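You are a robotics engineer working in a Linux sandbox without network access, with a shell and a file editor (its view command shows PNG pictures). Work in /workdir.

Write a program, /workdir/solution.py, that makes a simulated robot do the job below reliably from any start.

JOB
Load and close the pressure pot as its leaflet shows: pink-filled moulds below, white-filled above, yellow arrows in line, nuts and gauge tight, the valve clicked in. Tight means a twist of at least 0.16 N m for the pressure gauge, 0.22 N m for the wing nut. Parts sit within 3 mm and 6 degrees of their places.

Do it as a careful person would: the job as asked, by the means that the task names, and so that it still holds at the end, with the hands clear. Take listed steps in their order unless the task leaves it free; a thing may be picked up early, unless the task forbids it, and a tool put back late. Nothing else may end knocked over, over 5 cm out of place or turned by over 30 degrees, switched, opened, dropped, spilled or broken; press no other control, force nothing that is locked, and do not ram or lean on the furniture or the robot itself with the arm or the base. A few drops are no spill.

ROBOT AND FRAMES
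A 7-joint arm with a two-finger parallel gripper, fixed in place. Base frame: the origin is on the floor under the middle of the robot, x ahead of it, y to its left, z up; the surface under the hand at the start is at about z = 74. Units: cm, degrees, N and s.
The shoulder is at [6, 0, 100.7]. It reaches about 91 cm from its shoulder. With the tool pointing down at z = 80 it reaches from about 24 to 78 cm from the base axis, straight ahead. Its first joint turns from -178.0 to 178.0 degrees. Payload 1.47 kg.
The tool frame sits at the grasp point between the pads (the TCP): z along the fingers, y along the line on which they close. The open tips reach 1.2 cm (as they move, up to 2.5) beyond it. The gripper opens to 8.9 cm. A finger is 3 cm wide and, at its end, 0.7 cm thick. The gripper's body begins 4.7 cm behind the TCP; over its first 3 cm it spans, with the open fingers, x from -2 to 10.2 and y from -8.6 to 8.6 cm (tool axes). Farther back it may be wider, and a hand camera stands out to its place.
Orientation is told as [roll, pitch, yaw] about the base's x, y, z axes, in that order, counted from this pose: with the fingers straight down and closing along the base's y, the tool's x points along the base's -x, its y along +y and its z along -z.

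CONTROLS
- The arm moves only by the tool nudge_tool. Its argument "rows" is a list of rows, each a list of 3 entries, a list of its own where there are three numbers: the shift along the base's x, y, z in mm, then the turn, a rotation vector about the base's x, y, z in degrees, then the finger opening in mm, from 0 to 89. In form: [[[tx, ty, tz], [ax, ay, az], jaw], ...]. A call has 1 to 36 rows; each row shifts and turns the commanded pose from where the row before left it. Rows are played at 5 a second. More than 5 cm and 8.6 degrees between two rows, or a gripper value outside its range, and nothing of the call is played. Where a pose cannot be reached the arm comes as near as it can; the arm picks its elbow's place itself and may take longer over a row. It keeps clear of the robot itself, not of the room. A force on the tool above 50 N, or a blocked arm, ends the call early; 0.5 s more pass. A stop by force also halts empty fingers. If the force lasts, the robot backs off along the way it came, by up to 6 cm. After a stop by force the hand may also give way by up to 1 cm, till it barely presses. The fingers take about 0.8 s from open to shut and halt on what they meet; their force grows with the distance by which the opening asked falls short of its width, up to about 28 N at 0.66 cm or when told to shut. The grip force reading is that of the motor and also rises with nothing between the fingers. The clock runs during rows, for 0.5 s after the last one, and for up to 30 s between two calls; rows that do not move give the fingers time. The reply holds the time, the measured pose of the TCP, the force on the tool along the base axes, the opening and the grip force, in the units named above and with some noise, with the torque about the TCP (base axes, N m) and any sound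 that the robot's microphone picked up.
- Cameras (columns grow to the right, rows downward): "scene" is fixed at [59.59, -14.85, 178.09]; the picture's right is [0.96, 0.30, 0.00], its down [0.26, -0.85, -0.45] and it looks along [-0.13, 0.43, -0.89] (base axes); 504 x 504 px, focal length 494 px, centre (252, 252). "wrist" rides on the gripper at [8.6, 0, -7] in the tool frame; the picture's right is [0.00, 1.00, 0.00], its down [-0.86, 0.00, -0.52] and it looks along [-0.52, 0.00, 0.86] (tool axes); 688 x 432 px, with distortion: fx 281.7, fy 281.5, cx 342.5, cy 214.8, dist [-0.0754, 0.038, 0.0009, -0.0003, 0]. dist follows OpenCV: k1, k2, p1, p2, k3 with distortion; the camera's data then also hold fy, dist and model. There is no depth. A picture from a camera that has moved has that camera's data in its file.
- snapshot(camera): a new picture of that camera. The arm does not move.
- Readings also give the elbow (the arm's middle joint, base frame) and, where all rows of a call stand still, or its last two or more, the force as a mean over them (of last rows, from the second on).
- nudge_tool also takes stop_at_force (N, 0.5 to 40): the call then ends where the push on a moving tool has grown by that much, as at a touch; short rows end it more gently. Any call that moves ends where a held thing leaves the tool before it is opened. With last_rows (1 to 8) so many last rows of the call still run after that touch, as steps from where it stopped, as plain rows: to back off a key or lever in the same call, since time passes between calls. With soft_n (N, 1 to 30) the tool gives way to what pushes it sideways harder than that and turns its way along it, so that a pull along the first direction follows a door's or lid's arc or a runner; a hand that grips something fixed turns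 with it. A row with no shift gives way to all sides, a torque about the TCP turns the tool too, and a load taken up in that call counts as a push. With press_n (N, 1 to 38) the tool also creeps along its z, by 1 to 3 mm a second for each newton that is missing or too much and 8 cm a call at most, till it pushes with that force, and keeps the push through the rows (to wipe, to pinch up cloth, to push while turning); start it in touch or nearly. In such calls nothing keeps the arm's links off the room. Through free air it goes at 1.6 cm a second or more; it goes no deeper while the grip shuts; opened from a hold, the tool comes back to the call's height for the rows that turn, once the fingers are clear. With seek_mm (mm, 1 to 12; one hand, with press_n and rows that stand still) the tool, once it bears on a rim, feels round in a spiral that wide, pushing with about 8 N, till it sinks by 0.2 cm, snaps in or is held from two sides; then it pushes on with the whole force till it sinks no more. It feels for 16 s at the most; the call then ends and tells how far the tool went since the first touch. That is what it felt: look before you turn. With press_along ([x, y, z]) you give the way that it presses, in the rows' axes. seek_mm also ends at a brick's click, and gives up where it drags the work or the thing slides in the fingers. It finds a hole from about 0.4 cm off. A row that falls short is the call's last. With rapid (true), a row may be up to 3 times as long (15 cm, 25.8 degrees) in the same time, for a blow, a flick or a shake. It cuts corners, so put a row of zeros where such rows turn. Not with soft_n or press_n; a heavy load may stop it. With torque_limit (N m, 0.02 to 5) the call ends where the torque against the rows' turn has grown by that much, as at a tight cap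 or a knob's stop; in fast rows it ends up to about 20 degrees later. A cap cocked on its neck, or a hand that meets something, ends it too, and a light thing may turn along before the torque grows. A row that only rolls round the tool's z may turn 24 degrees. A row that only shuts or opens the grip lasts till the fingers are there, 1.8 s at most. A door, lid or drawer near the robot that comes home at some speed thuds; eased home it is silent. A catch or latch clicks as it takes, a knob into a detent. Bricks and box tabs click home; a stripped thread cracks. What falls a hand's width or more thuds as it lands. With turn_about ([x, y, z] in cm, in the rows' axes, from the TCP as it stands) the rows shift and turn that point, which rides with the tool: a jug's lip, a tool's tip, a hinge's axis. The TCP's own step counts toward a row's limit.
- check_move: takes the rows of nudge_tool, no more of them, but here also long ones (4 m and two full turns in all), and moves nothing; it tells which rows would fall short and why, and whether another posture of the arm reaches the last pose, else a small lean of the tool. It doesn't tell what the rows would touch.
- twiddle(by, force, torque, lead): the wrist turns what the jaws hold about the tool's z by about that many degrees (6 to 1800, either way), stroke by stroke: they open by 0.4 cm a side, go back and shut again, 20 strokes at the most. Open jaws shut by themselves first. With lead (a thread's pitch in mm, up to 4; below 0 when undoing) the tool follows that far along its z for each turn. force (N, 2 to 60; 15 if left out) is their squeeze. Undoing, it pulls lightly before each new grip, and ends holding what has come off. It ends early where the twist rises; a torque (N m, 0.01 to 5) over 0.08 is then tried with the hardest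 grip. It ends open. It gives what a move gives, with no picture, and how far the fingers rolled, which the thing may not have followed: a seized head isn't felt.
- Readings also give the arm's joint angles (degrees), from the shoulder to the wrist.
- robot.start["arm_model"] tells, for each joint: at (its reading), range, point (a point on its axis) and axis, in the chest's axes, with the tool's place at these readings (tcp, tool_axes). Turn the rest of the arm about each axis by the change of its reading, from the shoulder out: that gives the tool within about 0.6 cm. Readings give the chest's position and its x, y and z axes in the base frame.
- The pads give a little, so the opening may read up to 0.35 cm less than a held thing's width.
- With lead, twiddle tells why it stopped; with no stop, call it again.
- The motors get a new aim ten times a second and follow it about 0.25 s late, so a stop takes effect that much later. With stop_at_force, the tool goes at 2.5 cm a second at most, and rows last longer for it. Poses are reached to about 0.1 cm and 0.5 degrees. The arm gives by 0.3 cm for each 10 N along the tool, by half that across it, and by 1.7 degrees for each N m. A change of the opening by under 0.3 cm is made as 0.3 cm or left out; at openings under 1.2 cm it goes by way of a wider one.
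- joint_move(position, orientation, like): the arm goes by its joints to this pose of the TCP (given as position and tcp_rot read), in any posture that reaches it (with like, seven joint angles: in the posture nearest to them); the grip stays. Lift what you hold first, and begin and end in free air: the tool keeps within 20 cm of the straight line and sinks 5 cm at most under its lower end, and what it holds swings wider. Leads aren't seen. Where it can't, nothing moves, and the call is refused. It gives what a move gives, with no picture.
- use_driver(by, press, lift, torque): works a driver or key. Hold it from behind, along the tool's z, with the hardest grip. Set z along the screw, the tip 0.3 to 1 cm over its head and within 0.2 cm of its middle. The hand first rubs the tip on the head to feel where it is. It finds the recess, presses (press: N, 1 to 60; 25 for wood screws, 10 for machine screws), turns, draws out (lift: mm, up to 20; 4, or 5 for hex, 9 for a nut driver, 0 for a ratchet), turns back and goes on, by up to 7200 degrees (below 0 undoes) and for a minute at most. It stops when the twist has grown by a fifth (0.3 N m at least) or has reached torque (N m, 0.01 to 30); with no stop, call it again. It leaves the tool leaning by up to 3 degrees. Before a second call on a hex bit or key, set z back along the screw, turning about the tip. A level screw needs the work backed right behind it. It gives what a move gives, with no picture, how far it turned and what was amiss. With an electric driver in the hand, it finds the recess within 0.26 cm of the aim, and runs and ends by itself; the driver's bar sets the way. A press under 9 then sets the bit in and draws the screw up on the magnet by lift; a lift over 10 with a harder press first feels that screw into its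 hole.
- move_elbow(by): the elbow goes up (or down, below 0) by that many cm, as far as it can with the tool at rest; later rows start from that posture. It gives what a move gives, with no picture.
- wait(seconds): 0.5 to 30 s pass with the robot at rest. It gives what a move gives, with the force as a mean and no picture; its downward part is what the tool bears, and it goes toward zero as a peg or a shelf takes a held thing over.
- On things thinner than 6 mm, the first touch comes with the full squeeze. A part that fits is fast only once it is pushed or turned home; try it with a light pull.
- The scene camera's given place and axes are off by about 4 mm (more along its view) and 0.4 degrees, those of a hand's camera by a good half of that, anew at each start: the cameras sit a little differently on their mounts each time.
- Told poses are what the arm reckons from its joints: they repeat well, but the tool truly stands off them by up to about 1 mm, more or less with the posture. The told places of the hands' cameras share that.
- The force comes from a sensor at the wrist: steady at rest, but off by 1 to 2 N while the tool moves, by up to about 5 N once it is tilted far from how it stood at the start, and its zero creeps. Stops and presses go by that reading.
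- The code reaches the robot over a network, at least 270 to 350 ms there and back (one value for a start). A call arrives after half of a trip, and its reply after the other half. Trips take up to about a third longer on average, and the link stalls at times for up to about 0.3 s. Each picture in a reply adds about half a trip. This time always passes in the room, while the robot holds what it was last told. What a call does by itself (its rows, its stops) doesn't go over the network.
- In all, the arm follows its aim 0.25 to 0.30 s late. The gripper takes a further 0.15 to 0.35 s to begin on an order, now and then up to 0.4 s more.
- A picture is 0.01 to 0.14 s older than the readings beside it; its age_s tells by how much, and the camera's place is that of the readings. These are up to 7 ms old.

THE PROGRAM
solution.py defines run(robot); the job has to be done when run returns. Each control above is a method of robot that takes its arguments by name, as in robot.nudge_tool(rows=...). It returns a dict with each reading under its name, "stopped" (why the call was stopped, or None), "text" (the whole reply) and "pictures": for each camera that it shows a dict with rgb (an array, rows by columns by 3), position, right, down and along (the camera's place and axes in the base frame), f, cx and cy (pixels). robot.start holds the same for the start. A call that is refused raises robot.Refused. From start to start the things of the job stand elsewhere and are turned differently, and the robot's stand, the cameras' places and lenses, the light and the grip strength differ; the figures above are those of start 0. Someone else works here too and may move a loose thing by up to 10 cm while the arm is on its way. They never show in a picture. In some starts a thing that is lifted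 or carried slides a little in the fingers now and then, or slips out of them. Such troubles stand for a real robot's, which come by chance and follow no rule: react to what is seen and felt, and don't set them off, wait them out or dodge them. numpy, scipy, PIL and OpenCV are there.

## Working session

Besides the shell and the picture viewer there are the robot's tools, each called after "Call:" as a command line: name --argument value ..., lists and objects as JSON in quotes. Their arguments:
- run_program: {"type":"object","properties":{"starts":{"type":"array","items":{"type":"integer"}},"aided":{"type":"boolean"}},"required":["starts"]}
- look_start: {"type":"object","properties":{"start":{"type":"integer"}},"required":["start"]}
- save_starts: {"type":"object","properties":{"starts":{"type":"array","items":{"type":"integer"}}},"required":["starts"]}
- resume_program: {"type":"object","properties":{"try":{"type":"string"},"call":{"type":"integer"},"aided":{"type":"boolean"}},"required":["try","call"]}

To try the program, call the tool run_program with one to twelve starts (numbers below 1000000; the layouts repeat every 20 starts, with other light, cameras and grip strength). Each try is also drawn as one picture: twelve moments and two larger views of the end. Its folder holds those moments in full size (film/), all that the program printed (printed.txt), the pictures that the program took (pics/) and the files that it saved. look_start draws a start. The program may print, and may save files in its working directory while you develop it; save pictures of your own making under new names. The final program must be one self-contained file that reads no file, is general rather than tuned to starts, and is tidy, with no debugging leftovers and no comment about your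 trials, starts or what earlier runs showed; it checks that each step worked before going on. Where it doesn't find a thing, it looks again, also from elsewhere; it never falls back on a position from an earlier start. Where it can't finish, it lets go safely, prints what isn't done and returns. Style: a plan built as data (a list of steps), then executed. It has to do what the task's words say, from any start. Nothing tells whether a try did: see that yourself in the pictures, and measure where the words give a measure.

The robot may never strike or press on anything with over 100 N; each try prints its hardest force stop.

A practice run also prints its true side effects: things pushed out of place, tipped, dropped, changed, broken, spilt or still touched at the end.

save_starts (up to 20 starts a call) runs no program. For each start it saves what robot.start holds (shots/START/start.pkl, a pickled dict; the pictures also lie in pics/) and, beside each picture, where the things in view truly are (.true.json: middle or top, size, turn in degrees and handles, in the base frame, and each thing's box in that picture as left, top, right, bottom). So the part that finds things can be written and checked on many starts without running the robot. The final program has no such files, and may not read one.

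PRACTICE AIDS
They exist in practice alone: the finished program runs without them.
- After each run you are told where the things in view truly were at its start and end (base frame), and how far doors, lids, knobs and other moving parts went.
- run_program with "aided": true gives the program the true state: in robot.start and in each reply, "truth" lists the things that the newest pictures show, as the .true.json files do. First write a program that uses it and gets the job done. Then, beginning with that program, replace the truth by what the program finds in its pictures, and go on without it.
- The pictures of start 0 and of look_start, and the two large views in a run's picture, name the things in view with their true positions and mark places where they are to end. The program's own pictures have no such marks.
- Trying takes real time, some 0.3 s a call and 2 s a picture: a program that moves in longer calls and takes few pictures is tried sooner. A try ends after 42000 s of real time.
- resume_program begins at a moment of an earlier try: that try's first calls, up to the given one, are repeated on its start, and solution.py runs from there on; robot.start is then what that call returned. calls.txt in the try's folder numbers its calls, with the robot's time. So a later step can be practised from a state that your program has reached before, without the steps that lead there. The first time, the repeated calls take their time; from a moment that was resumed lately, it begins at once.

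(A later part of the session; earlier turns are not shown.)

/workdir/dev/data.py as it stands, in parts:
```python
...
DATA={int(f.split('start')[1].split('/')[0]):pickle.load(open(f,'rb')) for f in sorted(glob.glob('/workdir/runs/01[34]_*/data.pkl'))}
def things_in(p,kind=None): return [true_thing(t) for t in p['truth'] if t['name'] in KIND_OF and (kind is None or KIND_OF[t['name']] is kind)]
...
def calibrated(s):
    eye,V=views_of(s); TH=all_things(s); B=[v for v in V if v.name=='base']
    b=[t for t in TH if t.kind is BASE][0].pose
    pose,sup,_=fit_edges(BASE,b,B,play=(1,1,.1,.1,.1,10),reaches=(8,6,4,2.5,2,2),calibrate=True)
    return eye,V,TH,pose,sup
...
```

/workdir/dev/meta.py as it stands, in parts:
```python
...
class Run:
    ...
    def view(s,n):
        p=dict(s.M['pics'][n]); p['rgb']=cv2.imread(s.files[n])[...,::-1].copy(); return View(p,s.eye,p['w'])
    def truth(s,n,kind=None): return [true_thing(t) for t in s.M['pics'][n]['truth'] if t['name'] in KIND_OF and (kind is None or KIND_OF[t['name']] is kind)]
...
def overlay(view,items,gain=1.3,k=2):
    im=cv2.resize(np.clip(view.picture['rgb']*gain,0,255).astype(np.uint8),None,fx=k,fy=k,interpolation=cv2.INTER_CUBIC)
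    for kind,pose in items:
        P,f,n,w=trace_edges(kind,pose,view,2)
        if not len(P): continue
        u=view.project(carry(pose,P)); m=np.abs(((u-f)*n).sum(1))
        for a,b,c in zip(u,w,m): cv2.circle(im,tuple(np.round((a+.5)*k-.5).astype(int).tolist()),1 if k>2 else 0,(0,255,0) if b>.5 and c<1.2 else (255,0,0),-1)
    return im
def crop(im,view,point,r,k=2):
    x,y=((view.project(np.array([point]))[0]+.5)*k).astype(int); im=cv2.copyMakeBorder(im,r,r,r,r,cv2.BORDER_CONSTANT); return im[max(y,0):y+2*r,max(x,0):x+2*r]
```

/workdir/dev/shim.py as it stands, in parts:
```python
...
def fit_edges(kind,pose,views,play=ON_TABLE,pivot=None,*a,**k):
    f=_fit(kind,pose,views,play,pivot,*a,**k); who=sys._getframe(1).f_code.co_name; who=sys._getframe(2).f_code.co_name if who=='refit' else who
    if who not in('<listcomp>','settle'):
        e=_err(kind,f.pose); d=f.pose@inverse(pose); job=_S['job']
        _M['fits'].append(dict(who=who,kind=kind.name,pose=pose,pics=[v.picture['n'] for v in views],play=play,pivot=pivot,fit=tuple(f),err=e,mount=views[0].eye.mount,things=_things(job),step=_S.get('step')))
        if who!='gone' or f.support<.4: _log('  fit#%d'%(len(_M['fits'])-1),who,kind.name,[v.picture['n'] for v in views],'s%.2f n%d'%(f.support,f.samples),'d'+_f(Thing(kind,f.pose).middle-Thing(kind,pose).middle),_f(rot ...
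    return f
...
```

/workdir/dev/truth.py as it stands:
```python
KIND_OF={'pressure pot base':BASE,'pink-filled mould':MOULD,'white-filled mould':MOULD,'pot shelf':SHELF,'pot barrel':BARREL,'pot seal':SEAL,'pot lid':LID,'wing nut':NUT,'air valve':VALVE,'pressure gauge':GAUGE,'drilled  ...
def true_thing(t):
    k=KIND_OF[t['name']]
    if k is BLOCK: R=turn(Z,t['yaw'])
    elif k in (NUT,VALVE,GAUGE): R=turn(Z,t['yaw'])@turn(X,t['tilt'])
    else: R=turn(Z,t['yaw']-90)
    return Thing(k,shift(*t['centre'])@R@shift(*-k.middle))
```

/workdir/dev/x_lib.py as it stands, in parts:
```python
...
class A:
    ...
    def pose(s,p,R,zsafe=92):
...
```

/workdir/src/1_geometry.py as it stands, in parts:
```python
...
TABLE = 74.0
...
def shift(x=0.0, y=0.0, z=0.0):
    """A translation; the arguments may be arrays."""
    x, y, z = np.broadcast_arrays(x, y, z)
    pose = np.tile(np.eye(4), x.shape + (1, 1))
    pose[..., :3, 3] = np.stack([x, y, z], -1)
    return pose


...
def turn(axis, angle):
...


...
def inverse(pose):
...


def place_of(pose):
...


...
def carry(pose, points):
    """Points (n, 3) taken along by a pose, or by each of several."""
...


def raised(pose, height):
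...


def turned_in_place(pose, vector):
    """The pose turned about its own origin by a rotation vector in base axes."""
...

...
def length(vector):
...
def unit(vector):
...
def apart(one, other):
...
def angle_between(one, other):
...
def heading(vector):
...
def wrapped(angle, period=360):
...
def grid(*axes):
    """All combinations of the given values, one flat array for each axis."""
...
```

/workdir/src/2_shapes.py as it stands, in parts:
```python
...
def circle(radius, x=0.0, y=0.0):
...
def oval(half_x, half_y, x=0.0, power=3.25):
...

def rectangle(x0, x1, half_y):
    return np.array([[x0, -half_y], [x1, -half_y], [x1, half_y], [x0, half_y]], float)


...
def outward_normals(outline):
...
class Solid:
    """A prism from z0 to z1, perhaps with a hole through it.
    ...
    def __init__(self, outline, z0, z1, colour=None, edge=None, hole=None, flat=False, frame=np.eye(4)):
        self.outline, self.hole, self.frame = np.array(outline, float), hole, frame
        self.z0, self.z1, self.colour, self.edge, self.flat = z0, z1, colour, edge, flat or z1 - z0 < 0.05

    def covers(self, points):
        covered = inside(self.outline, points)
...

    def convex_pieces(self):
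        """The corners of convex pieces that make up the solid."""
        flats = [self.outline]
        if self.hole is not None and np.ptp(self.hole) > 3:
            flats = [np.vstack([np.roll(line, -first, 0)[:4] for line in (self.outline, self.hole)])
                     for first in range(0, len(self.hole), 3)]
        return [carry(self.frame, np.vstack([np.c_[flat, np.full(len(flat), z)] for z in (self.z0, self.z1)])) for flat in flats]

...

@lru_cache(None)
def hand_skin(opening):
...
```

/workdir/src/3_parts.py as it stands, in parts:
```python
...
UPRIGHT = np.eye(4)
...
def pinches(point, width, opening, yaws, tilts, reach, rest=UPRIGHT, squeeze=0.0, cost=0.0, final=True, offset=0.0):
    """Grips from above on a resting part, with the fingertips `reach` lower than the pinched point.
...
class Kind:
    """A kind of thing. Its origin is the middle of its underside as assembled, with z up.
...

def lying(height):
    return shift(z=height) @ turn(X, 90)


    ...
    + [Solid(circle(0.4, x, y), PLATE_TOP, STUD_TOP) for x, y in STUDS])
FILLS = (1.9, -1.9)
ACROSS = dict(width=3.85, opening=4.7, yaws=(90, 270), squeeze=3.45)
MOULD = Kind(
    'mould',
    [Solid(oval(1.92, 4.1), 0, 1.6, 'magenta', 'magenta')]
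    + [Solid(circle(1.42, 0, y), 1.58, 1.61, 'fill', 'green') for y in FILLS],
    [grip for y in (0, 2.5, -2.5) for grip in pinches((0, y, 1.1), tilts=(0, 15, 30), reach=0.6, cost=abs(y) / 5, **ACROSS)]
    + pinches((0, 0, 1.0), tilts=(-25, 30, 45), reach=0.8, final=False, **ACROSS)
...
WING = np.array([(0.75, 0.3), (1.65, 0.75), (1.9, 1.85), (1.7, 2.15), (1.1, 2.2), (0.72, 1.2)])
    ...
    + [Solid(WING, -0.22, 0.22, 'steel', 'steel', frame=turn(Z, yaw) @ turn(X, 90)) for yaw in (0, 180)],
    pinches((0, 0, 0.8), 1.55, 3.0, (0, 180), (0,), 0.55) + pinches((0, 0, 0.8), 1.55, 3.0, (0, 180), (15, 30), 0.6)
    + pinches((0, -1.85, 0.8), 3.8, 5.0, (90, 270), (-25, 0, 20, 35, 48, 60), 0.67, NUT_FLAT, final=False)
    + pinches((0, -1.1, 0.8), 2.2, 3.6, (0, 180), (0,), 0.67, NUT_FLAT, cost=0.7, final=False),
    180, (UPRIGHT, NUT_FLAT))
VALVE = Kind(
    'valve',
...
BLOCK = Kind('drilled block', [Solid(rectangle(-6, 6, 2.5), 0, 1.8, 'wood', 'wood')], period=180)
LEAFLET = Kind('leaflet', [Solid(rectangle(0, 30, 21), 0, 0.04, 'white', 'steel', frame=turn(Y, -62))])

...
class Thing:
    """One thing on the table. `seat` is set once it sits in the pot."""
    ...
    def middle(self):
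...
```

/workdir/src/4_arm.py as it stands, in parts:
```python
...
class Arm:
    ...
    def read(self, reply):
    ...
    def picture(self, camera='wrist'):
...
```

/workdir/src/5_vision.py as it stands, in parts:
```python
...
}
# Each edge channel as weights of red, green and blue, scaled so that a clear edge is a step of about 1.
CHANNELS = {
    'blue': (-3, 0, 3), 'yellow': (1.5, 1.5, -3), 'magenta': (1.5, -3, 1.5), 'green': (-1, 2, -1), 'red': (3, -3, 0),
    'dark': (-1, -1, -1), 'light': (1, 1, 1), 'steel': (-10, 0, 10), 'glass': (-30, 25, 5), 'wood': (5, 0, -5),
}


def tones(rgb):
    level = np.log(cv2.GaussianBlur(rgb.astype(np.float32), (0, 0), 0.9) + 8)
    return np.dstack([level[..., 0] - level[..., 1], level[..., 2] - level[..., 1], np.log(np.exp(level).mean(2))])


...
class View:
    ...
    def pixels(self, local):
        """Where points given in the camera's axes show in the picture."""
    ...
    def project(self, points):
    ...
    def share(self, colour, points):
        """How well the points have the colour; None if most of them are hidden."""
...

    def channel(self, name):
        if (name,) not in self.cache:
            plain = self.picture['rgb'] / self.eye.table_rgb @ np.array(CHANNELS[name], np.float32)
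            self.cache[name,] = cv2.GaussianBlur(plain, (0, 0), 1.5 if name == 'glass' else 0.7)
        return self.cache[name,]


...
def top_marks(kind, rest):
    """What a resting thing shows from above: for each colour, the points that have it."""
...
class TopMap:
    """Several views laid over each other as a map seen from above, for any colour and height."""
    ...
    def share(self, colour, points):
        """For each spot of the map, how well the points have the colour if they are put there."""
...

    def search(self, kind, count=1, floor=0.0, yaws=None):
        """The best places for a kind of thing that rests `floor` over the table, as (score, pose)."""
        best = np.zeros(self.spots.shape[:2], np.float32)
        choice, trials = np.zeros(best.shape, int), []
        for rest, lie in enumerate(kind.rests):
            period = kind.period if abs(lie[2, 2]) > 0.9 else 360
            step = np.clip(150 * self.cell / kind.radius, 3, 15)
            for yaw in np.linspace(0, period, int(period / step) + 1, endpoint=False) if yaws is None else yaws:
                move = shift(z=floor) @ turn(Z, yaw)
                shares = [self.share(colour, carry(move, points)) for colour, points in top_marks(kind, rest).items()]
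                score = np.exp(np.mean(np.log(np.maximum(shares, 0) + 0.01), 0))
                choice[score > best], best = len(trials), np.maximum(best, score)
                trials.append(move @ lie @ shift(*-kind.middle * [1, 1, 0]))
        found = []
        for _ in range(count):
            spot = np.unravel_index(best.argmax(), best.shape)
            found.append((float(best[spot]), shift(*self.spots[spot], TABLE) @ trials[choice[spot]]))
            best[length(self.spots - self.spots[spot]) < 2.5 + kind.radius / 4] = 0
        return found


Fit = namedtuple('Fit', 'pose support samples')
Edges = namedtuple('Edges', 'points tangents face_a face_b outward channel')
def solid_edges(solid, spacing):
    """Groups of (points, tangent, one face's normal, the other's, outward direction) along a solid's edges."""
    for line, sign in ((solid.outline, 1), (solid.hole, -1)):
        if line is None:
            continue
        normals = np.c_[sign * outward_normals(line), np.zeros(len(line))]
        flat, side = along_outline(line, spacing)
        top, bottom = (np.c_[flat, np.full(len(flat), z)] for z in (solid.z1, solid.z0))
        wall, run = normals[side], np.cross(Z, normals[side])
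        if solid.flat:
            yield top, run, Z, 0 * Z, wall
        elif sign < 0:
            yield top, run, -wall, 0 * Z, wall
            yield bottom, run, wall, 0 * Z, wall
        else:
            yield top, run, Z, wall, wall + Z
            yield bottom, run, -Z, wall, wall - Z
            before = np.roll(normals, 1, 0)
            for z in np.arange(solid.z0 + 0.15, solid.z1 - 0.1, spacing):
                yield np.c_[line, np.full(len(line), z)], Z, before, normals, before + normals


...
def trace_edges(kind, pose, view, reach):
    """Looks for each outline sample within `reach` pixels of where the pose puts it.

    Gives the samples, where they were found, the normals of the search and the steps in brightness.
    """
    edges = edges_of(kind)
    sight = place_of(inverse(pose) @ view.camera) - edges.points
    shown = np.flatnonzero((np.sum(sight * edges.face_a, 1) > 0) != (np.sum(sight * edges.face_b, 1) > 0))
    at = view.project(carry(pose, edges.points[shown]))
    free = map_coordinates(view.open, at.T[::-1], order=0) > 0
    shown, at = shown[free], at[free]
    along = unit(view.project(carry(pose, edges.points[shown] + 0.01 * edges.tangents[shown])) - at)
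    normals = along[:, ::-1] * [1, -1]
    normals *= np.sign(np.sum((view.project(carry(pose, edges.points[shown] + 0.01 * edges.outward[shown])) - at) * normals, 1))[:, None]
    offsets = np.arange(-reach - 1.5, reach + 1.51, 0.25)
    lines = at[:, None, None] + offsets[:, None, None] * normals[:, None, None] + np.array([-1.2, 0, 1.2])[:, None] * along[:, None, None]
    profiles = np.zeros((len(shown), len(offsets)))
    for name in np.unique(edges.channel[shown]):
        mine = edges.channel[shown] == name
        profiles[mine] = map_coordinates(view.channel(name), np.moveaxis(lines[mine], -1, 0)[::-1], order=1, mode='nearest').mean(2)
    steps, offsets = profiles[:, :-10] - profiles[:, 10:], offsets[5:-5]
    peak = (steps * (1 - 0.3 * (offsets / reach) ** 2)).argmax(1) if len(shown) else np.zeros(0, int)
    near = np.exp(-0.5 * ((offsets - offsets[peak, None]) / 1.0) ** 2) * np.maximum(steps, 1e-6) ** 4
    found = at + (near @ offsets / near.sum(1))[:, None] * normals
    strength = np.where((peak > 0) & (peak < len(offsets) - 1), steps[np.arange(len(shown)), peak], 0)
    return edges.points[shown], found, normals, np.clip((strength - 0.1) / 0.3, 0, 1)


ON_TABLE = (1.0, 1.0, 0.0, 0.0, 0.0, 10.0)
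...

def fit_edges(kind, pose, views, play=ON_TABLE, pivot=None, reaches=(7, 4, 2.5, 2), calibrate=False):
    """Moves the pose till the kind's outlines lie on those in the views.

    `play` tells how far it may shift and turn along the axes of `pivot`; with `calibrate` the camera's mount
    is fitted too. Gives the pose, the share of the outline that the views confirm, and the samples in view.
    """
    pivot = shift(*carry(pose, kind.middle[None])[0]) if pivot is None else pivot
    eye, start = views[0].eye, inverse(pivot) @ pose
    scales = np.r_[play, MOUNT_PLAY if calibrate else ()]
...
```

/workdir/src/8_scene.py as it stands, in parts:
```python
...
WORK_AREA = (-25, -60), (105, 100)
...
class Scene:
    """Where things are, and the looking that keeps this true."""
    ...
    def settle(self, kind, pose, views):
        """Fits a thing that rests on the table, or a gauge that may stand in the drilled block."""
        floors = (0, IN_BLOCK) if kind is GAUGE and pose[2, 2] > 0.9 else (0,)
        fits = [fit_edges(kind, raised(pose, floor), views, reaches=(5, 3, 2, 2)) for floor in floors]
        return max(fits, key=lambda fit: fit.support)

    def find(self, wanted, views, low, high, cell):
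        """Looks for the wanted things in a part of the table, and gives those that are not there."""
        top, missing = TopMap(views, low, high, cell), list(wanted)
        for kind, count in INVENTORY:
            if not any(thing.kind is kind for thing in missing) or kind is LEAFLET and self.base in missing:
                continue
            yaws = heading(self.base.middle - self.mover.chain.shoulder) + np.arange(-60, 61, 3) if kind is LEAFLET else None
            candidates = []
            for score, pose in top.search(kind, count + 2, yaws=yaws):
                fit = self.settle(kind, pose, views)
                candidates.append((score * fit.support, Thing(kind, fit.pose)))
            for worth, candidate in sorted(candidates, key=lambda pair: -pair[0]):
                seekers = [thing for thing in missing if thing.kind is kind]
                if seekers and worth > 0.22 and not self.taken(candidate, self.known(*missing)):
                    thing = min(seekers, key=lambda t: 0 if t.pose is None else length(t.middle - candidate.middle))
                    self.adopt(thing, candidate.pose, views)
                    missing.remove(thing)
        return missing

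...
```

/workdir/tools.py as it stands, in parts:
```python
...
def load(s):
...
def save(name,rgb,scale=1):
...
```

View /workdir/view/a.png

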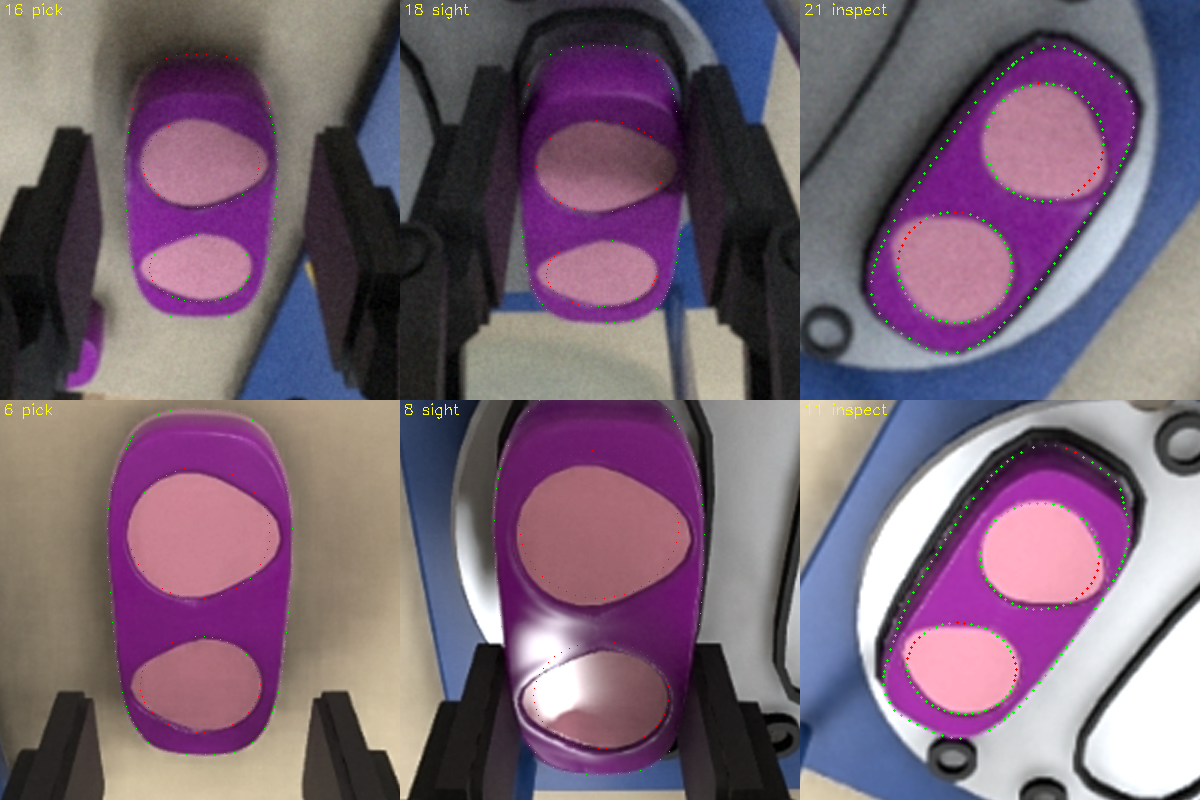

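```bash
cd /workdir; dev/v <<'E'
exec(open('dev/meta.py').read())
from scipy.optimize import least_squares
obs=[]
for r in ('015_start0','016_start0','016_start7'):
    R=Run(r)
    for f in R.fits:
        if f['kind']=='mould' and f['who'] in('pick','sight','inspect') and f['err'] is not None and length(f['err'][:3])<.5:
            for n in f['pics']:
                t=min(R.truth(n,MOULD),key=lambda t:apart(t.pose,f['fit'][0])); obs.append((f['who'],R.view(n),t.pose))
print(len(obs))
def mk(p):
    a=np.linspace(0,2*np.pi,36,endpoint=False)
    rx,ry,egg,y0,zf,hx,hy,pw,zt,x0=p
    c,s=np.cos(a),np.sin(a); E=np.c_[x0+rx*c,ry*s*(1-egg*c)]+[0,y0]
    return Kind('m',[Solid(oval(hx,hy,power=pw),0,zt,'magenta','magenta')]+[Solid(E*k,zf-.02,zf,'fill','green') for k in(1,-1)])
best=None
for sg in(1,-1):
    K=mk([1.55,1.38,.18*sg,1.9,1.58,1.92,4.1,3.25,1.6,.1*sg]); s=np.mean([fit_edges(K,p,[v],(.1,.1,.03,.3,.3,1),reaches=(4,2.5,2)).support for w,v,p in obs if w=='pick']); print(sg,s)
    if best is None or s>best[0]: best=s,sg
sg=best[1]; p=np.array([1.55,1.38,.18*sg,1.9,1.58,1.92,4.1,3.25,1.6,.1*sg]); use=[o for o in obs if o[0]!='inspect']
for it in range(4):
    K=mk(p); poses=[fit_edges(K,q,[v],(.05,.05,.005,.1,.1,.5),reaches=(3,2.5)).pose for w,v,q in use]
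    from scipy.spatial import cKDTree
    tr=[trace_edges(K,q,v,3) for q,(w,v,_) in zip(poses,use)]
    def dense(K): return np.vstack([np.c_[np.vstack([s.outline+(np.roll(s.outline,-1,0)-s.outline)*t for t in np.arange(0,1,.1)]),np.full(10*len(s.outline),z)] for s in K.solids for z in (s.z0,s.z1)])
    D0=dense(K); idx=[cKDTree(D0).query(t[0])[1] for t in tr]
    def res(x):
        D=dense(mk(x))-D0
        return np.concatenate([(((v.project(carry(q,t[0]+D[i]))-t[1])*t[2]).sum(1))*t[3] for q,(w,v,_),t,i in zip(poses,use,tr,idx)])
    o=least_squares(res,p,loss='cauchy',f_scale=.6,diff_step=1e-3,max_nfev=6); p=o.x; print(p.round(3),np.median(np.abs(o.fun)).round(2))
K=mk(p)
for who,play in(('pick',(.3,.3,0,0,0,4)),('sight',(.4,.4,.4,3,3,3))):
    F=[(fit_edges(K,q,[v],play),q) for w,v,q in obs if w==who]; print(who,np.round([f.support for f,q in F],2)); E=np.array([Thing(K,f.pose).middle-Thing(K,q).middle for f,q in F]); print(E.mean(0).round(2),E.std(0).round(2))
E
```

```text
60
1 0.8123566300423973
-1 0.6588490536855407
[1.547 1.354 0.216 1.894 1.571 1.879 4.092 3.486 1.522 0.094] 0.34
[1.546 1.351 0.221 1.895 1.561 1.873 4.102 3.54  1.498 0.09 ] 0.31
[1.547 1.352 0.221 1.897 1.552 1.873 4.111 3.553 1.482 0.088] 0.31
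[1.548 1.353 0.221 1.898 1.543 1.875 4.119 3.554 1.471 0.088] 0.3
pick [0.71 0.79 0.95 0.94 0.68 0.76 0.92 0.94 0.75 0.67 0.91 0.84]
[ 0.02 -0.08  0.  ] [0.09 0.07 0.  ]
sight [0.66 0.64 0.63 0.61 0.88 0.83 0.89 0.84 0.57 0.6  0.64 0.62 0.85 0.87
 0.88 0.87 0.7  0.48 0.57 0.49 0.85 0.72 0.73 0.69]
[-0.01 -0.04 -0.05] [0.08 0.07 0.06]
```

```bash
cd /workdir; dev/v <<'E'
exec(open('dev/meta.py').read())
B=Run('016_start7'); last=None
for n,p in B.M['pics'].items():
    if n>220:
        o=[(t['name'][-4:],t['centre'][2],t['tilt'],t['foot_top_z']) for t in p['truth'] if t['name'] in('pot lid','pot seal','pot barrel') or t['name']=='wing nut' and (t['centre'][2]>80 or t['centre'][1]>50)]
        if o!=last and n in(226,228,275,342,368,378,414): print(n,o)
        last=o
print(B.M['calls'][335][2]['text'][:700])
E
dev/lg 016_start7 12 12 c | grep -A3 c335 | cut -c1-130; grep -n "Tz\|lid\|nut" runs/012*/log.txt | head -0; ls runs/016_start7/film
```

```text
226 [('rrel', 78.9, 0, [75.2, 82.7]), ('seal', 82.5, 0, [82.0, 83.1]), (' lid', 84.5, 0, [83.1, 86.0])]
342 [('rrel', 79.0, 0, [75.2, 82.7]), ('seal', 82.7, 1, [82.0, 83.3]), (' lid', 84.7, 1, [83.0, 86.3]), (' nut', 84.8, 0, [83.7, 85.9])]
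t: 679.2
position: [68.74, 42.91, 86.68]
tcp_rot: [11.1, 4.8, -78.8]
ft_force: [0.7, 0.6, -0.6]
ft_torque: [0.07, -0.09, -0.01]
grip_width: 2.2
gripper_force: 0.0
joint angles: [30.6, 62.1, 9.6, 42.0, -9.4, 64.4, -63.3]
elbow: [29.89, 15.2, 109.8]
joints allow a turn about the tool's z of: [250.0, -120.0]
chest position: [0.01, 0.0, 100.7]
chest axes: [[1.0, 0.0, 0.0], [0.0, 1.0, -0.0001], [0.0, 0.0001, 1.0]]
stopped in row 13: the torque grew by the amount asked; the commanded pose is now the measured one
   c335 679s nudge 36r (0 0 0) 107° j22 {tl0.08} > (68.74 42.91 86.68) F(.7 .6 -.6) Tz-.01 w2.20 STOPT13
   c336 680s nudge 2r (-.9 -1.1 -.5) 11° j22  > (68.67 42.71 86.67) F(-.5 -.3 .1) Tz-.01 w2.20  
   c337 682s nudge 1r (0 0 0) 0° j50  > (68.64 42.75 86.64) F(-1.0 -.3 0) Tz-.01 w4.99  
   c338 684s nudge 4r (0 0 30.0) 0° j50  > (68.60 42.81 89.64) F(-.7 -.1 0) Tz-.02 w4.99  
00_0s.png
01_47s.png
02_70s.png
03_105s.png
04_155s.png
05_193s.png
06_267s.png
07_334s.png
08_464s.png
09_642s.png
10_715s.png
11_822s.png
```

```bash
cd /workdir; cat > dev/ed.py <<'E'
def sub(p,a,b,n=1):
    p='/workdir/src/'+p; s=open(p).read(); assert a in s,(p,a); open(p,'w').write(s.replace(a,b) if n==0 else s.replace(a,b,n))
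def between_(p,a,b,new):
    p='/workdir/src/'+p; s=open(p).read(); i=s.index(a); j=s.index(b,i) if b else len(s); open(p,'w').write(s[:i]+new+s[j:])
E
python3 - <<'E'
exec(open('/workdir/dev/ed.py').read())
sub('2_shapes.py','''def rectangle(''','''def egg(half_x, half_y, x, y):
    cosine, sine = circle(1.0).T
    return np.c_[x + half_x * cosine, y + half_y * sine * (1 - 0.22 * cosine)]


def rectangle(''')
sub('2_shapes.py','''    def convex_pieces(self):
        """The corners of convex pieces that make up the solid."""
        flats = [self.outline]
        if self.hole is not None and np.ptp(self.hole) > 3:
''','''    def blocks(self, points, camera):
        """Which of the points the solid hides from the camera, if its hole is left aside."""
        points, camera = carry(inverse(self.frame), points), carry(inverse(self.frame), camera[None])
        sides = outward_normals(self.outline)
        normals = np.vstack([np.c_[sides, np.zeros(len(sides))], Z, -Z])
        room = np.r_[np.sum(self.outline * sides, 1), self.z1, -self.z0] - 0.03 - points @ normals.T
        slope = (camera - points) @ normals.T
        meeting = room / np.where(np.abs(slope) < 1e-9, 1e-9, slope)
        return np.where(slope < 0, meeting, 0).max(1, initial=0) < np.where(slope >= 0, meeting, 1).min(1)

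    def convex_pieces(self):
        """The corners of convex pieces that make up the solid."""
        flats = [self.outline]
        if self.ring:
''')
sub('2_shapes.py','''flat or z1 - z0 < 0.05
''','''flat or z1 - z0 < 0.05
        self.ring = hole is not None and np.ptp(hole[:, 0]) > 3
''')
between_('3_parts.py',"FILLS = (1.9","ACROSS =","FILLS = (1.9, -1.9)\n")
between_('3_parts.py',"MOULD = Kind(","    [grip for y","""

def mould_solids(bottom):
    return ([Solid(oval(1.88, 4.11, power=3.55), bottom, 1.52, 'magenta', 'magenta')]
            + [Solid(side * egg(1.55, 1.35, 0.09, 1.9), 1.53, 1.56, 'fill', 'green') for side in (1, -1)])


MOULD_IN_TRAY = Kind('mould', mould_solids(0.35))
MOULD = Kind(
    'mould', mould_solids(0),
""")
sub('3_parts.py','''def lying(height):
    return shift(z=height) @ turn(X, 90)''','''def lying(height, angle=90):
    return shift(z=height) @ turn(X, angle)''')
between_('3_parts.py',"WING = ","    pinches((0, 0, 0.8), 1.55","""WING = np.array([(0.7, 0.35), (1.66, 0.76), (1.85, 1.85), (1.72, 2.1), (1.5, 2.18), (1.08, 2.18), (0.66, 1.2)])
NUT_FLAT, NUT_PROPPED, VALVE_FLAT, GAUGE_FLAT = lying(0.78), lying(1.2, 117), lying(1.1), lying(2.1)
NUT = Kind(
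    'wing nut',
    [Solid(circle(0.75), 0, 1.2, 'steel', 'shiny')]
    + [Solid(WING, -0.19, 0.19, 'steel', 'shiny', frame=turn(Z, yaw) @ turn(X, 90)) for yaw in (0, 180)]
    + [Solid(circle(0.39), 0, 0.01, None, 'shiny', frame=frame) for frame in (shift(z=1.2), turn(X, 180))],
""")
sub('3_parts.py',"""NUT_FLAT, cost=0.7, final=False),
    180, (UPRIGHT, NUT_FLAT))""","""NUT_FLAT, cost=0.7, final=False)
    + pinches((0, -1.65, 0.36), 3.8, 5.0, (90, 270), (-20, 0, 20), 0.23, NUT_PROPPED, cost=1.5, final=False),
    180, (UPRIGHT, NUT_FLAT, NUT_PROPPED), (UPRIGHT, NUT_FLAT))""")
between_('5_vision.py',"# Each edge channel","def tones","""# Each edge channel as weights of red, green and blue, scaled so that a clear edge is a step of about 1.
# Shiny metal may be lighter or darker than its surroundings, so any step in either of two channels counts there.
CHANNELS = {
    'blue': [(-3, 0, 3)], 'yellow': [(1.5, 1.5, -3)], 'magenta': [(1.5, -3, 1.5)], 'green': [(-1, 2, -1)],
    'red': [(3, -3, 0)], 'dark': [(-1, -1, -1)], 'light': [(1, 1, 1)], 'paper': [(-10, 0, 10)],
    'glass': [(-30, 25, 5)], 'wood': [(5, 0, -5)], 'shiny': [(0.8, 0.8, 0.8), (-7, 0, 7)],
}


""")
sub('3_parts.py',"'white', 'steel', frame=turn(Y, -62)","'white', 'paper', frame=turn(Y, -62)")
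between_('5_vision.py',"    def channel(self","@lru_cache",'''    def steps(self, name, lines):
        """The steps of a channel along bundles of lines in the picture, each across 2.5 pixels."""
        if (name,) not in self.cache:
            layers = [self.picture['rgb'] / self.eye.table_rgb @ np.float32(weights) for weights in CHANNELS[name]]
            self.cache[name,] = [cv2.GaussianBlur(layer, (0, 0), 1.5 if name == 'glass' else 0.7) for layer in layers]
        profiles = np.array([map_coordinates(layer, np.moveaxis(lines, -1, 0)[::-1], order=1, mode='nearest').mean(2)
                             for layer in self.cache[name,]])
        steps = profiles[..., :-10] - profiles[..., 10:]
        return steps[0] if len(steps) == 1 else np.linalg.norm(steps, axis=0)


''')
between_('5_vision.py',"    sight = place_of(inverse(pose)","    along = unit(",'''    camera = place_of(inverse(pose) @ view.camera)
    sight = camera - edges.points
    shown = np.flatnonzero((np.sum(sight * edges.face_a, 1) > 0) != (np.sum(sight * edges.face_b, 1) > 0))
    for solid in (solid for solid in kind.solids if solid.colour and not solid.ring and solid.z1 - solid.z0 > 0.25):
        shown = shown[~solid.blocks(edges.points[shown], camera)]
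    at = view.project(carry(pose, edges.points[shown]))
    free = map_coordinates(view.open, at.T[::-1], order=0) > 0
    shown, at = shown[free], at[free]
''')
between_('5_vision.py',"    profiles = np.zeros((len(shown)","    peak = (",'''    offsets = offsets[5:-5]
    steps = np.zeros((len(shown), len(offsets)))
    for name in np.unique(edges.channel[shown]):
        steps[edges.channel[shown] == name] = view.steps(name, lines[edges.channel[shown] == name])
''')
sub('5_vision.py','''def fit_edges(''','''def fit_resting(kind, pose, views, scale=1.0, **options):
    """Fits a thing that rests on a level surface. A nut that lies flat may have rolled, which is left out of its pose."""
    play = scale * np.array(ON_TABLE)
    if kind is not NUT or abs(pose[2, 2]) > 0.2:
        return fit_edges(kind, pose, views, play, **options)
    pivot = shift(*carry(pose, kind.middle[None])[0]) @ turn(Z, heading(pose[:3, 2]))
    fits = [fit_edges(kind, pose @ turn(Z, roll), views, play + [0, 0, 0, 4, 0, 0], pivot, **options) for roll in (0, -17, 17)]
    best = max(fits, key=lambda fit: fit.support)
    return best._replace(pose=best.pose @ turn(Z, -wrapped(heading(best.pose[2, 1::-1] * [1, -1]), 180)))


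def fit_edges(''')
sub('8_scene.py',"fit_edges(kind, raised(pose, floor), views, reaches=(5, 3, 2, 2))","fit_resting(kind, raised(pose, floor), views, reaches=(5, 3, 2, 2))")
E
dev/v <<'E'
exec(open('dev/meta.py').read())
for r in (10,-17):
    p=turn(Z,33)@NUT_FLAT@turn(Z,r); q=p@turn(Z,-wrapped(heading(p[2,1::-1]*[1,-1]),180)); print(q[2].round(2), end=' ')
print([carry(r,NUT.skin)[:,2].min().round(2) for r in NUT.rests])
B=Run('016_start7'); print([(t['tilt'],t['centre'],t['foot_top_z']) for t in B.M['pics'][368]['truth'] if t['name']=='wing nut'][:3])
E
```

```text
[0.34 0.94 0.   0.78] [-0.56  0.83  0.    0.78] [np.float64(-0.01), np.float64(0.03), np.float64(-0.01)]
[(90, [75.3, -5.7, 74.8], [74.0, 75.6]), (0, [69.1, 42.9, 84.8], [83.7, 85.9]), (121, [25.8, 53.0, 74.7], [73.5, 76.0])]
```

```bash
cd /workdir; python3 - <<'E'
exec(open('/workdir/dev/ed.py').read())
sub('5_vision.py',"-wrapped(heading(best.pose[2, 1::-1] * [1, -1]), 180)","-wrapped(heading(best.pose[2, 1::-1]), 180)")
sub('3_parts.py',"lying(1.2, 117)","lying(1.25, 120)")
E
cat > dev/nutobs.py <<'E'
exec(open('/workdir/dev/data.py').read()); exec(open('/workdir/dev/meta.py').read())
obs=[]
for s in DATA:
    eye,V,TH,pose,sup=calibrated(s)
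    for v in V:
        if v.name=='wing nut':
            for t in things_in(v.picture,NUT):
                u=v.project(t.middle[None])[0]
                if length(t.middle-place_of(v.camera))<23 and 40<u[0]<640 and 30<u[1]<300: obs.append((s,v,t.pose,'far'))
    for v in V: v.cache.clear()
for r in RUNS:
    R=Run(r)
    for f in R.fits:
        if f['kind']=='wing nut' and f['who'] in('pick','sight','inspect') and f['err'] is not None and length(f['err'][:3])<1.5:
            for n in f['pics']:
                c=[t for t in R.M['pics'][n]['truth'] if t['name']=='wing nut']; t=min(c,key=lambda t:apart(true_thing(t).pose,f['fit'][0]))
                if t['tilt']==0 or t['tilt']==90 and np.ptp(t['foot_top_z'])<1.8: obs.append((r,R.view(n),true_thing(t).pose,f['who']))
E
(echo "RUNS=('016_start0','016_start7')"; cat dev/nutobs.py; cat <<'E'
from scipy.optimize import least_squares
from scipy.spatial import cKDTree
print(len(obs))
def mk(p):
    W=p[:14].reshape(7,2); r,h,t,hole,z0=p[14:]
    return Kind('n',[Solid(circle(r),z0,h,'steel','shiny')]+[Solid(W,-t,t,'steel','shiny',frame=turn(Z,y)@turn(X,90)) for y in(0,180)]+[Solid(circle(hole),0,.01,None,'shiny',frame=f) for f in(shift(z=h),shift(z=z0)@turn(X,180))])
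p0=p=np.r_[WING.ravel(),.75,1.2,.19,.39,0]
def dense(K): return np.vstack([carry(s.frame,np.c_[np.vstack([s.outline+(np.roll(s.outline,-1,0)-s.outline)*t for t in np.arange(0,1,.1)]),np.full(10*len(s.outline),z)]) for s in K.solids for z in np.linspace(s.z0,s.z1,5)])
for it in range(3):
    K=mk(p); poses=[fit_edges(K,q,[v],(.1,.1,.005,.1,.1,.5),reaches=(4,2.5)).pose for w,v,q,_ in obs]
    tr=[trace_edges(K,q,o[1],2.5) for q,o in zip(poses,obs)]; D0=dense(K); idx=[cKDTree(D0).query(t[0])[1] for t in tr]
    def res(x):
        D=dense(mk(x))-D0
        return np.concatenate([(((o[1].project(carry(q,t[0]+D[i]))-t[1])*t[2]).sum(1))*t[3] for q,o,t,i in zip(poses,obs,tr,idx)]+[(x-p0)*20]*8)
    o=least_squares(res,p+1e-3,loss='cauchy',f_scale=.6,diff_step=1e-2,max_nfev=5); p=o.x; print(p.round(2),np.median(np.abs(o.fun)).round(2))
rng=np.random.default_rng(0)
F=[(fit_resting(NUT,turned_in_place(shift(*rng.normal(0,.1,2))@q,Z*rng.normal(0,5)),[v],reaches=(5,3,2,2)),q) for s,v,q,w in obs if w in('far','pick')]
print(np.round([f.support for f,q in F],2)); E=np.array([np.r_[Thing(NUT,f.pose).middle-Thing(NUT,q).middle,wrapped(heading(f.pose[:3,0])-heading(q[:3,0]))] for f,q in F]); print(E.std(0).round(2),np.abs(E).max(0).round(2))
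E
) | dev/v
```

```text
168
[0.75 0.26 1.7  0.72 1.92 1.85 1.75 2.12 1.5  2.21 1.03 2.18 0.69 1.43
 0.73 1.2  0.05 0.41 0.01] 0.35
[ 0.79  0.26  1.71  0.71  1.94  1.85  1.77  2.12  1.5   2.22  1.01  2.18
  0.66  1.39  0.71  1.2  -0.    0.41  0.01] 0.3
[0.84 0.28 1.71 0.71 1.94 1.85 1.77 2.12 1.5  2.22 1.01 2.18 0.64 1.37
 0.7  1.2  0.02 0.4  0.  ] 0.31
[0.72 0.69 0.87 0.77 0.71 0.68 0.74 0.64 0.62 0.77 0.62 0.64 0.7  0.8
 0.79 0.77 0.75 0.82 0.72 0.73 0.83 0.8  0.7  0.67 0.71 0.78 0.7  0.69
 0.6  0.95 0.84 0.8  0.68 0.89 0.68 0.87 0.65 0.67 0.71 0.69 0.93 0.79
 0.63 0.93 0.64 0.71 0.83 0.81 0.63 0.75 0.65 0.79 0.61 0.77 0.83 0.71
 0.68 0.74 0.79 0.89 0.65 0.89 0.74 0.75 0.77 0.8  0.77 0.64 0.86 0.71
 0.81 0.78 0.66 0.36 0.73 0.74 0.87 0.76 0.72 0.8  0.77 0.66 0.85 0.62
 0.78 0.76 0.71 0.7  0.82 0.73 0.86 0.65 0.75 0.8  0.66 0.76 0.9  0.75
 0.68 0.81 0.8  0.5  0.88 0.71 0.81 0.79 0.73 0.71 0.91 0.84 0.81 0.72
 0.7  0.67 0.77 0.68 0.72 0.66 0.66 0.83 0.87 0.87 0.76 0.65 0.68 0.81
 0.82 0.73 0.76 0.74 0.81 0.66 0.74 0.69 0.67 0.66 0.74 0.73 0.83 0.81
 0.73 0.76 0.72 0.75 0.75 0.77 0.58 0.69 0.74 0.79 0.72 0.72 0.61 0.65
 0.78 0.74 0.82 0.74 0.83 0.68 0.7  0.73 0.72]
[0.08 0.1  0.   1.99] [ 0.31  0.28  0.   11.17]
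```

```bash
cd /workdir; python3 - <<'E'
exec(open('/workdir/dev/ed.py').read())
sub('5_vision.py','''        if solid.flat:
            yield top, run, Z, 0 * Z, wall
        elif sign < 0:
            yield top, run, -wall, 0 * Z, wall
            yield bottom, run, wall, 0 * Z, wall
        else:
''','''        if solid.flat or solid.edge == 'shiny':
            yield top, run, Z, 0 * Z, wall
        if solid.edge == 'shiny':
            yield bottom, run, -Z, 0 * Z, wall
        elif sign < 0 and not solid.flat:
            yield top, run, -wall, 0 * Z, wall
            yield bottom, run, wall, 0 * Z, wall
        if sign > 0 and not solid.flat:
''')
between_('3_parts.py',"    [Solid(circle(0.75), 0, 1.2","    pinches((0, 0, 0.8), 1.55","""    [Solid(circle(0.75), 0, 1.2, 'steel', 'shiny', circle(0.4))]
    + [Solid(WING, -0.17, 0.17, 'steel', 'shiny', frame=turn(Z, yaw) @ turn(X, 90)) for yaw in (0, 180)],
""")
between_('3_parts.py',"WING = ","NUT_FLAT, NUT_P","WING = np.array([(0.66, 0.28), (1.67, 0.73), (1.88, 1.85), (1.74, 2.1), (1.5, 2.19), (1.05, 2.18), (0.66, 1.33)])\n")
E
(echo "RUNS=('016_start0','016_start7')"; cat dev/nutobs.py; cat <<'E'
rng=np.random.default_rng(0)
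def ev(K):
    import src; g=fit_resting.__globals__; old=g['NUT']; g['NUT']=K; rng=np.random.default_rng(0)
    F=[(fit_resting(K,turned_in_place(shift(*rng.normal(0,.1,2))@q,Z*rng.normal(0,5)),[v],reaches=(5,3,2,2)),q) for s,v,q,w in obs if w in('far','pick')]; g['NUT']=old
    E=np.array([np.r_[carry(f.pose,np.array([[0,0,1.]]))[0]-carry(q,np.array([[0,0,1.]]))[0],wrapped(heading(f.pose[:3,0])-heading(q[:3,0]))] for f,q in F]); S=[f.support for f,q in F]
    print(np.percentile(S,[0,10,50]).round(2),E.std(0).round(2),np.abs(E).max(0).round(2)); return F,E
for t in(.1,.14,.18):
  for r in (.72,.76):
    print(t,r,end=' '); F,E=ev(Kind('n',[Solid(circle(r),0,1.2,'steel','shiny',circle(.4))]+[Solid(WING,-t,t,'steel','shiny',frame=turn(Z,y)@turn(X,90)) for y in(0,180)]))
F,E=ev(NUT); O=[o for o in obs if o[3] in('far','pick')]
ims=[crop(overlay(O[i][1],[(NUT,F[i][0].pose)],1.3,4),O[i][1],Thing(NUT,O[i][2]).middle,120,4) for i in np.argsort(-np.abs(E[:,3]))[:5]]
for s,v,q,w in obs:
    if w in('sight','inspect'):
        f=fit_edges(NUT,q,[v],(.3,.3,.3,3,3,3),reaches=(4,2.5,2)); print(w,round(f.support,2),(Thing(NUT,f.pose).middle-Thing(NUT,q).middle).round(2),end='; '); ims.append(crop(overlay(v,[(NUT,f.pose)],1.3,3),v,Thing(NUT,q).middle,120,3))
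T.save('a.png',T.grid(ims[:15],5))
E
) | dev/v
```

```text
0.1 0.72 [0.33 0.69 0.78] [0.07 0.09 0.   1.98] [ 0.23  0.31  0.   13.4 ]
0.1 0.76 [0.33 0.69 0.78] [0.07 0.09 0.   1.57] [ 0.32  0.3   0.   11.96]
0.14 0.72 [0.33 0.69 0.77] [0.07 0.09 0.   2.01] [ 0.23  0.3   0.   12.57]
0.14 0.76 [0.31 0.69 0.77] [0.07 0.09 0.   1.93] [ 0.25  0.29  0.   13.53]
0.18 0.72 [0.32 0.68 0.76] [0.07 0.09 0.   2.12] [ 0.23  0.22  0.   12.4 ]
0.18 0.76 [0.31 0.69 0.77] [0.07 0.09 0.   1.98] [ 0.25  0.28  0.   14.  ]
[0.31 0.69 0.77] [0.07 0.09 0.   1.99] [ 0.26  0.3   0.   13.01]
sight 0.92 [0.1  0.03 0.18]; sight 0.83 [-0.06 -0.04 -0.01]; inspect 0.91 [-0.12  0.08  0.16]; inspect 0.92 [-0.08  0.02  0.08]; sight 0.83 [-0.35  0.16  0.27]; 
```

View /workdir/view/a.png

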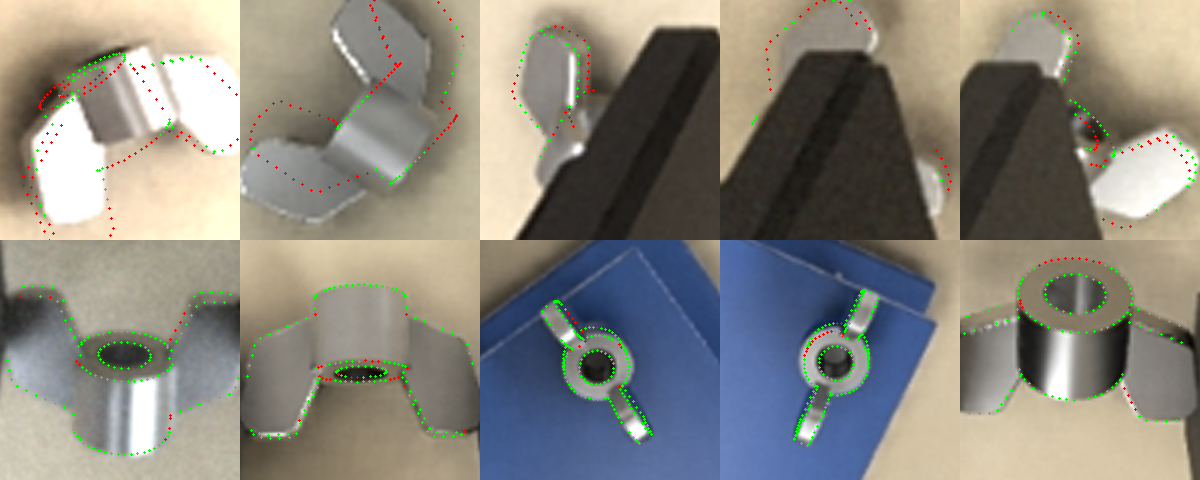

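```bash
cd /workdir; python3 - <<'E'
exec(open('/workdir/dev/ed.py').read())
between_('5_vision.py',"    def search(self","Fit = named",'''    def search(self, kind, rest, count=1, floor=0.0, yaws=None):
        """The best places for a kind of thing in one of its rests, `floor` over the table, as (score, pose)."""
        lie = kind.rests[rest]
        if yaws is None:
            period = kind.period if lie[2, 2] > 0.9 else 360
            yaws = np.linspace(0, period, int(period / np.clip(150 * self.cell / kind.radius, 3, 15)) + 1, endpoint=False)
        moves = shift(z=floor) @ turn(Z, yaws)
        best, choice = np.zeros(self.spots.shape[:2], np.float32), np.zeros(self.spots.shape[:2], int)
        for index, move in enumerate(moves):
            shares = [self.share(colour, carry(move, points)) for colour, points in top_marks(kind, rest).items()]
            score = np.exp(np.mean(np.log(np.maximum(shares, 0) + 0.01), 0))
            choice[score > best], best = index, np.maximum(best, score)
        found = []
        for _ in range(count):
            spot = np.unravel_index(best.argmax(), best.shape)
            pose = shift(*self.spots[spot], TABLE) @ moves[choice[spot]] @ lie @ shift(*-kind.middle * [1, 1, 0])
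            found.append((float(best[spot]), pose))
            best[length(self.spots - self.spots[spot]) < 2.5 + kind.radius / 4] = 0
        return found


''')
between_('5_vision.py',"def fit_resting","def fit_edges",'''def fit_resting(kind, pose, views, scale=1.0, **options):
    """Fits a thing that rests on a level surface. A nut that lies flat may have rolled, which is left out of its pose."""
    play = scale * np.array(ON_TABLE)
    if kind is not NUT:
        return fit_edges(kind, pose, views, play, **options)
    flat = abs(pose[2, 2]) < 0.2
    pivot = shift(*carry(pose, kind.middle[None])[0]) @ turn(Z, heading(pose[:3, 2]))
    starts = [pivot @ turn(Z, yaw * scale) @ inverse(pivot) @ pose @ turn(Z, roll)
              for yaw, roll in zip(*grid((0, -12, 12), (0, -17, 17) if flat else (0,)))]
    best = max((fit_edges(kind, start, views, play + [0, 0, 0, 4 * flat, 0, 0], pivot, **options) for start in starts),
               key=lambda fit: fit.support)
    return best._replace(pose=best.pose @ turn(Z, -wrapped(heading(best.pose[2, 1::-1]), 180))) if flat else best


''')
sub('8_scene.py','''            for score, pose in top.search(kind, count + 2, yaws=yaws):
                fit = self.settle(kind, pose, views)
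                candidates.append((score * fit.support, Thing(kind, fit.pose)))
''','''            for rest in range(len(kind.rests)):
                for score, pose in top.search(kind, rest, count + 2, yaws=yaws):
                    if score > 0.15:
                        fit = self.settle(kind, pose, views)
                        candidates.append((score ** 0.5 * fit.support ** 1.5, Thing(kind, fit.pose)))
''')
E
cat > dev/findtest.py <<'E'
exec(open('/workdir/dev/data.py').read()); exec(open('/workdir/dev/meta.py').read())
def cands(kind,views,low,high,cell,count):
    top=TopMap(views,low,high,cell); out=[]
    for rest in range(len(kind.rests)):
        for score,pose in top.search(kind,rest,count):
            if score>.12: f=Scene.settle(None,kind,pose,views); out.append((score,f.support,f.pose,rest))
    return out
def label(kind,pose,TH):
    c=[t for t in TH if t.kind is kind]; m=Thing(kind,pose).middle; t=min(c,key=lambda t:length(t.middle-m)); d=length((t.middle-m)[:2])
    if d>1.5: return 'F'
    return 'T' if d<.7 and angle_between(t.pose[:3,2],pose[:3,2])<(15 if kind is NUT else 180 if pose[2,2]<.5 and t.pose[2,2]<.5 else 15) else 'W'
E
(cat dev/findtest.py; cat <<'E'
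res={'survey':[],'close':[]}; t0=time.time()
for s in DATA:
    eye,V,TH,pose,sup=calibrated(s); S=[v for v in V if v.name=='survey']; m=eye.mount; eye.mount=np.eye(4)
    THs=TH+[t for v in V for t in things_in(v.picture,NUT)]
    res['survey']+=[(s,label(NUT,p,THs),a,b,r,Thing(NUT,p).middle) for a,b,p,r in cands(NUT,S,*WORK_AREA,.4,6)]; eye.mount=m
    for v in V:
        if v.name=='wing nut':
            c=place_of(v.camera)+v.camera[:3,2]*(v.camera[2,3]-75)/-v.camera[2,2]
            res['close']+=[(s,label(NUT,p,THs),a,b,r,Thing(NUT,p).middle) for a,b,p,r in cands(NUT,[v],c-14,c+14,.2,6)]
print(time.time()-t0); pickle.dump(res,open('/tmp/res.pkl','wb'))
import matplotlib
E
) | dev/v 2>&1 | tail -3; dev/v <<'E'
res=pickle.load(open('/tmp/res.pkl','rb')); ims=[]
for k,R in res.items():
    im=np.full((420,420,3),255,np.uint8)
    for g in range(0,401,40): cv2.line(im,(10+g,10),(10+g,410),(230,230,230)); cv2.line(im,(10,10+g),(410,10+g),(230,230,230))
    for s,l,a,b,r,m in R: cv2.circle(im,(int(10+400*a),int(410-400*b)),3,{'T':(0,160,0),'F':(255,0,0),'W':(0,0,255)}[l],-1)
    ims.append(im); print(k,[sum(x[1]==l for x in R) for l in 'TWF'])
T.save('a.png',T.grid(ims,2))
E
```

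```text
  File "/tmp/v_3823.py", line 25, in <module>
    import matplotlib
ModuleNotFoundError: No module named 'matplotlib'
survey [47, 92, 77]
close [180, 686, 862]
```

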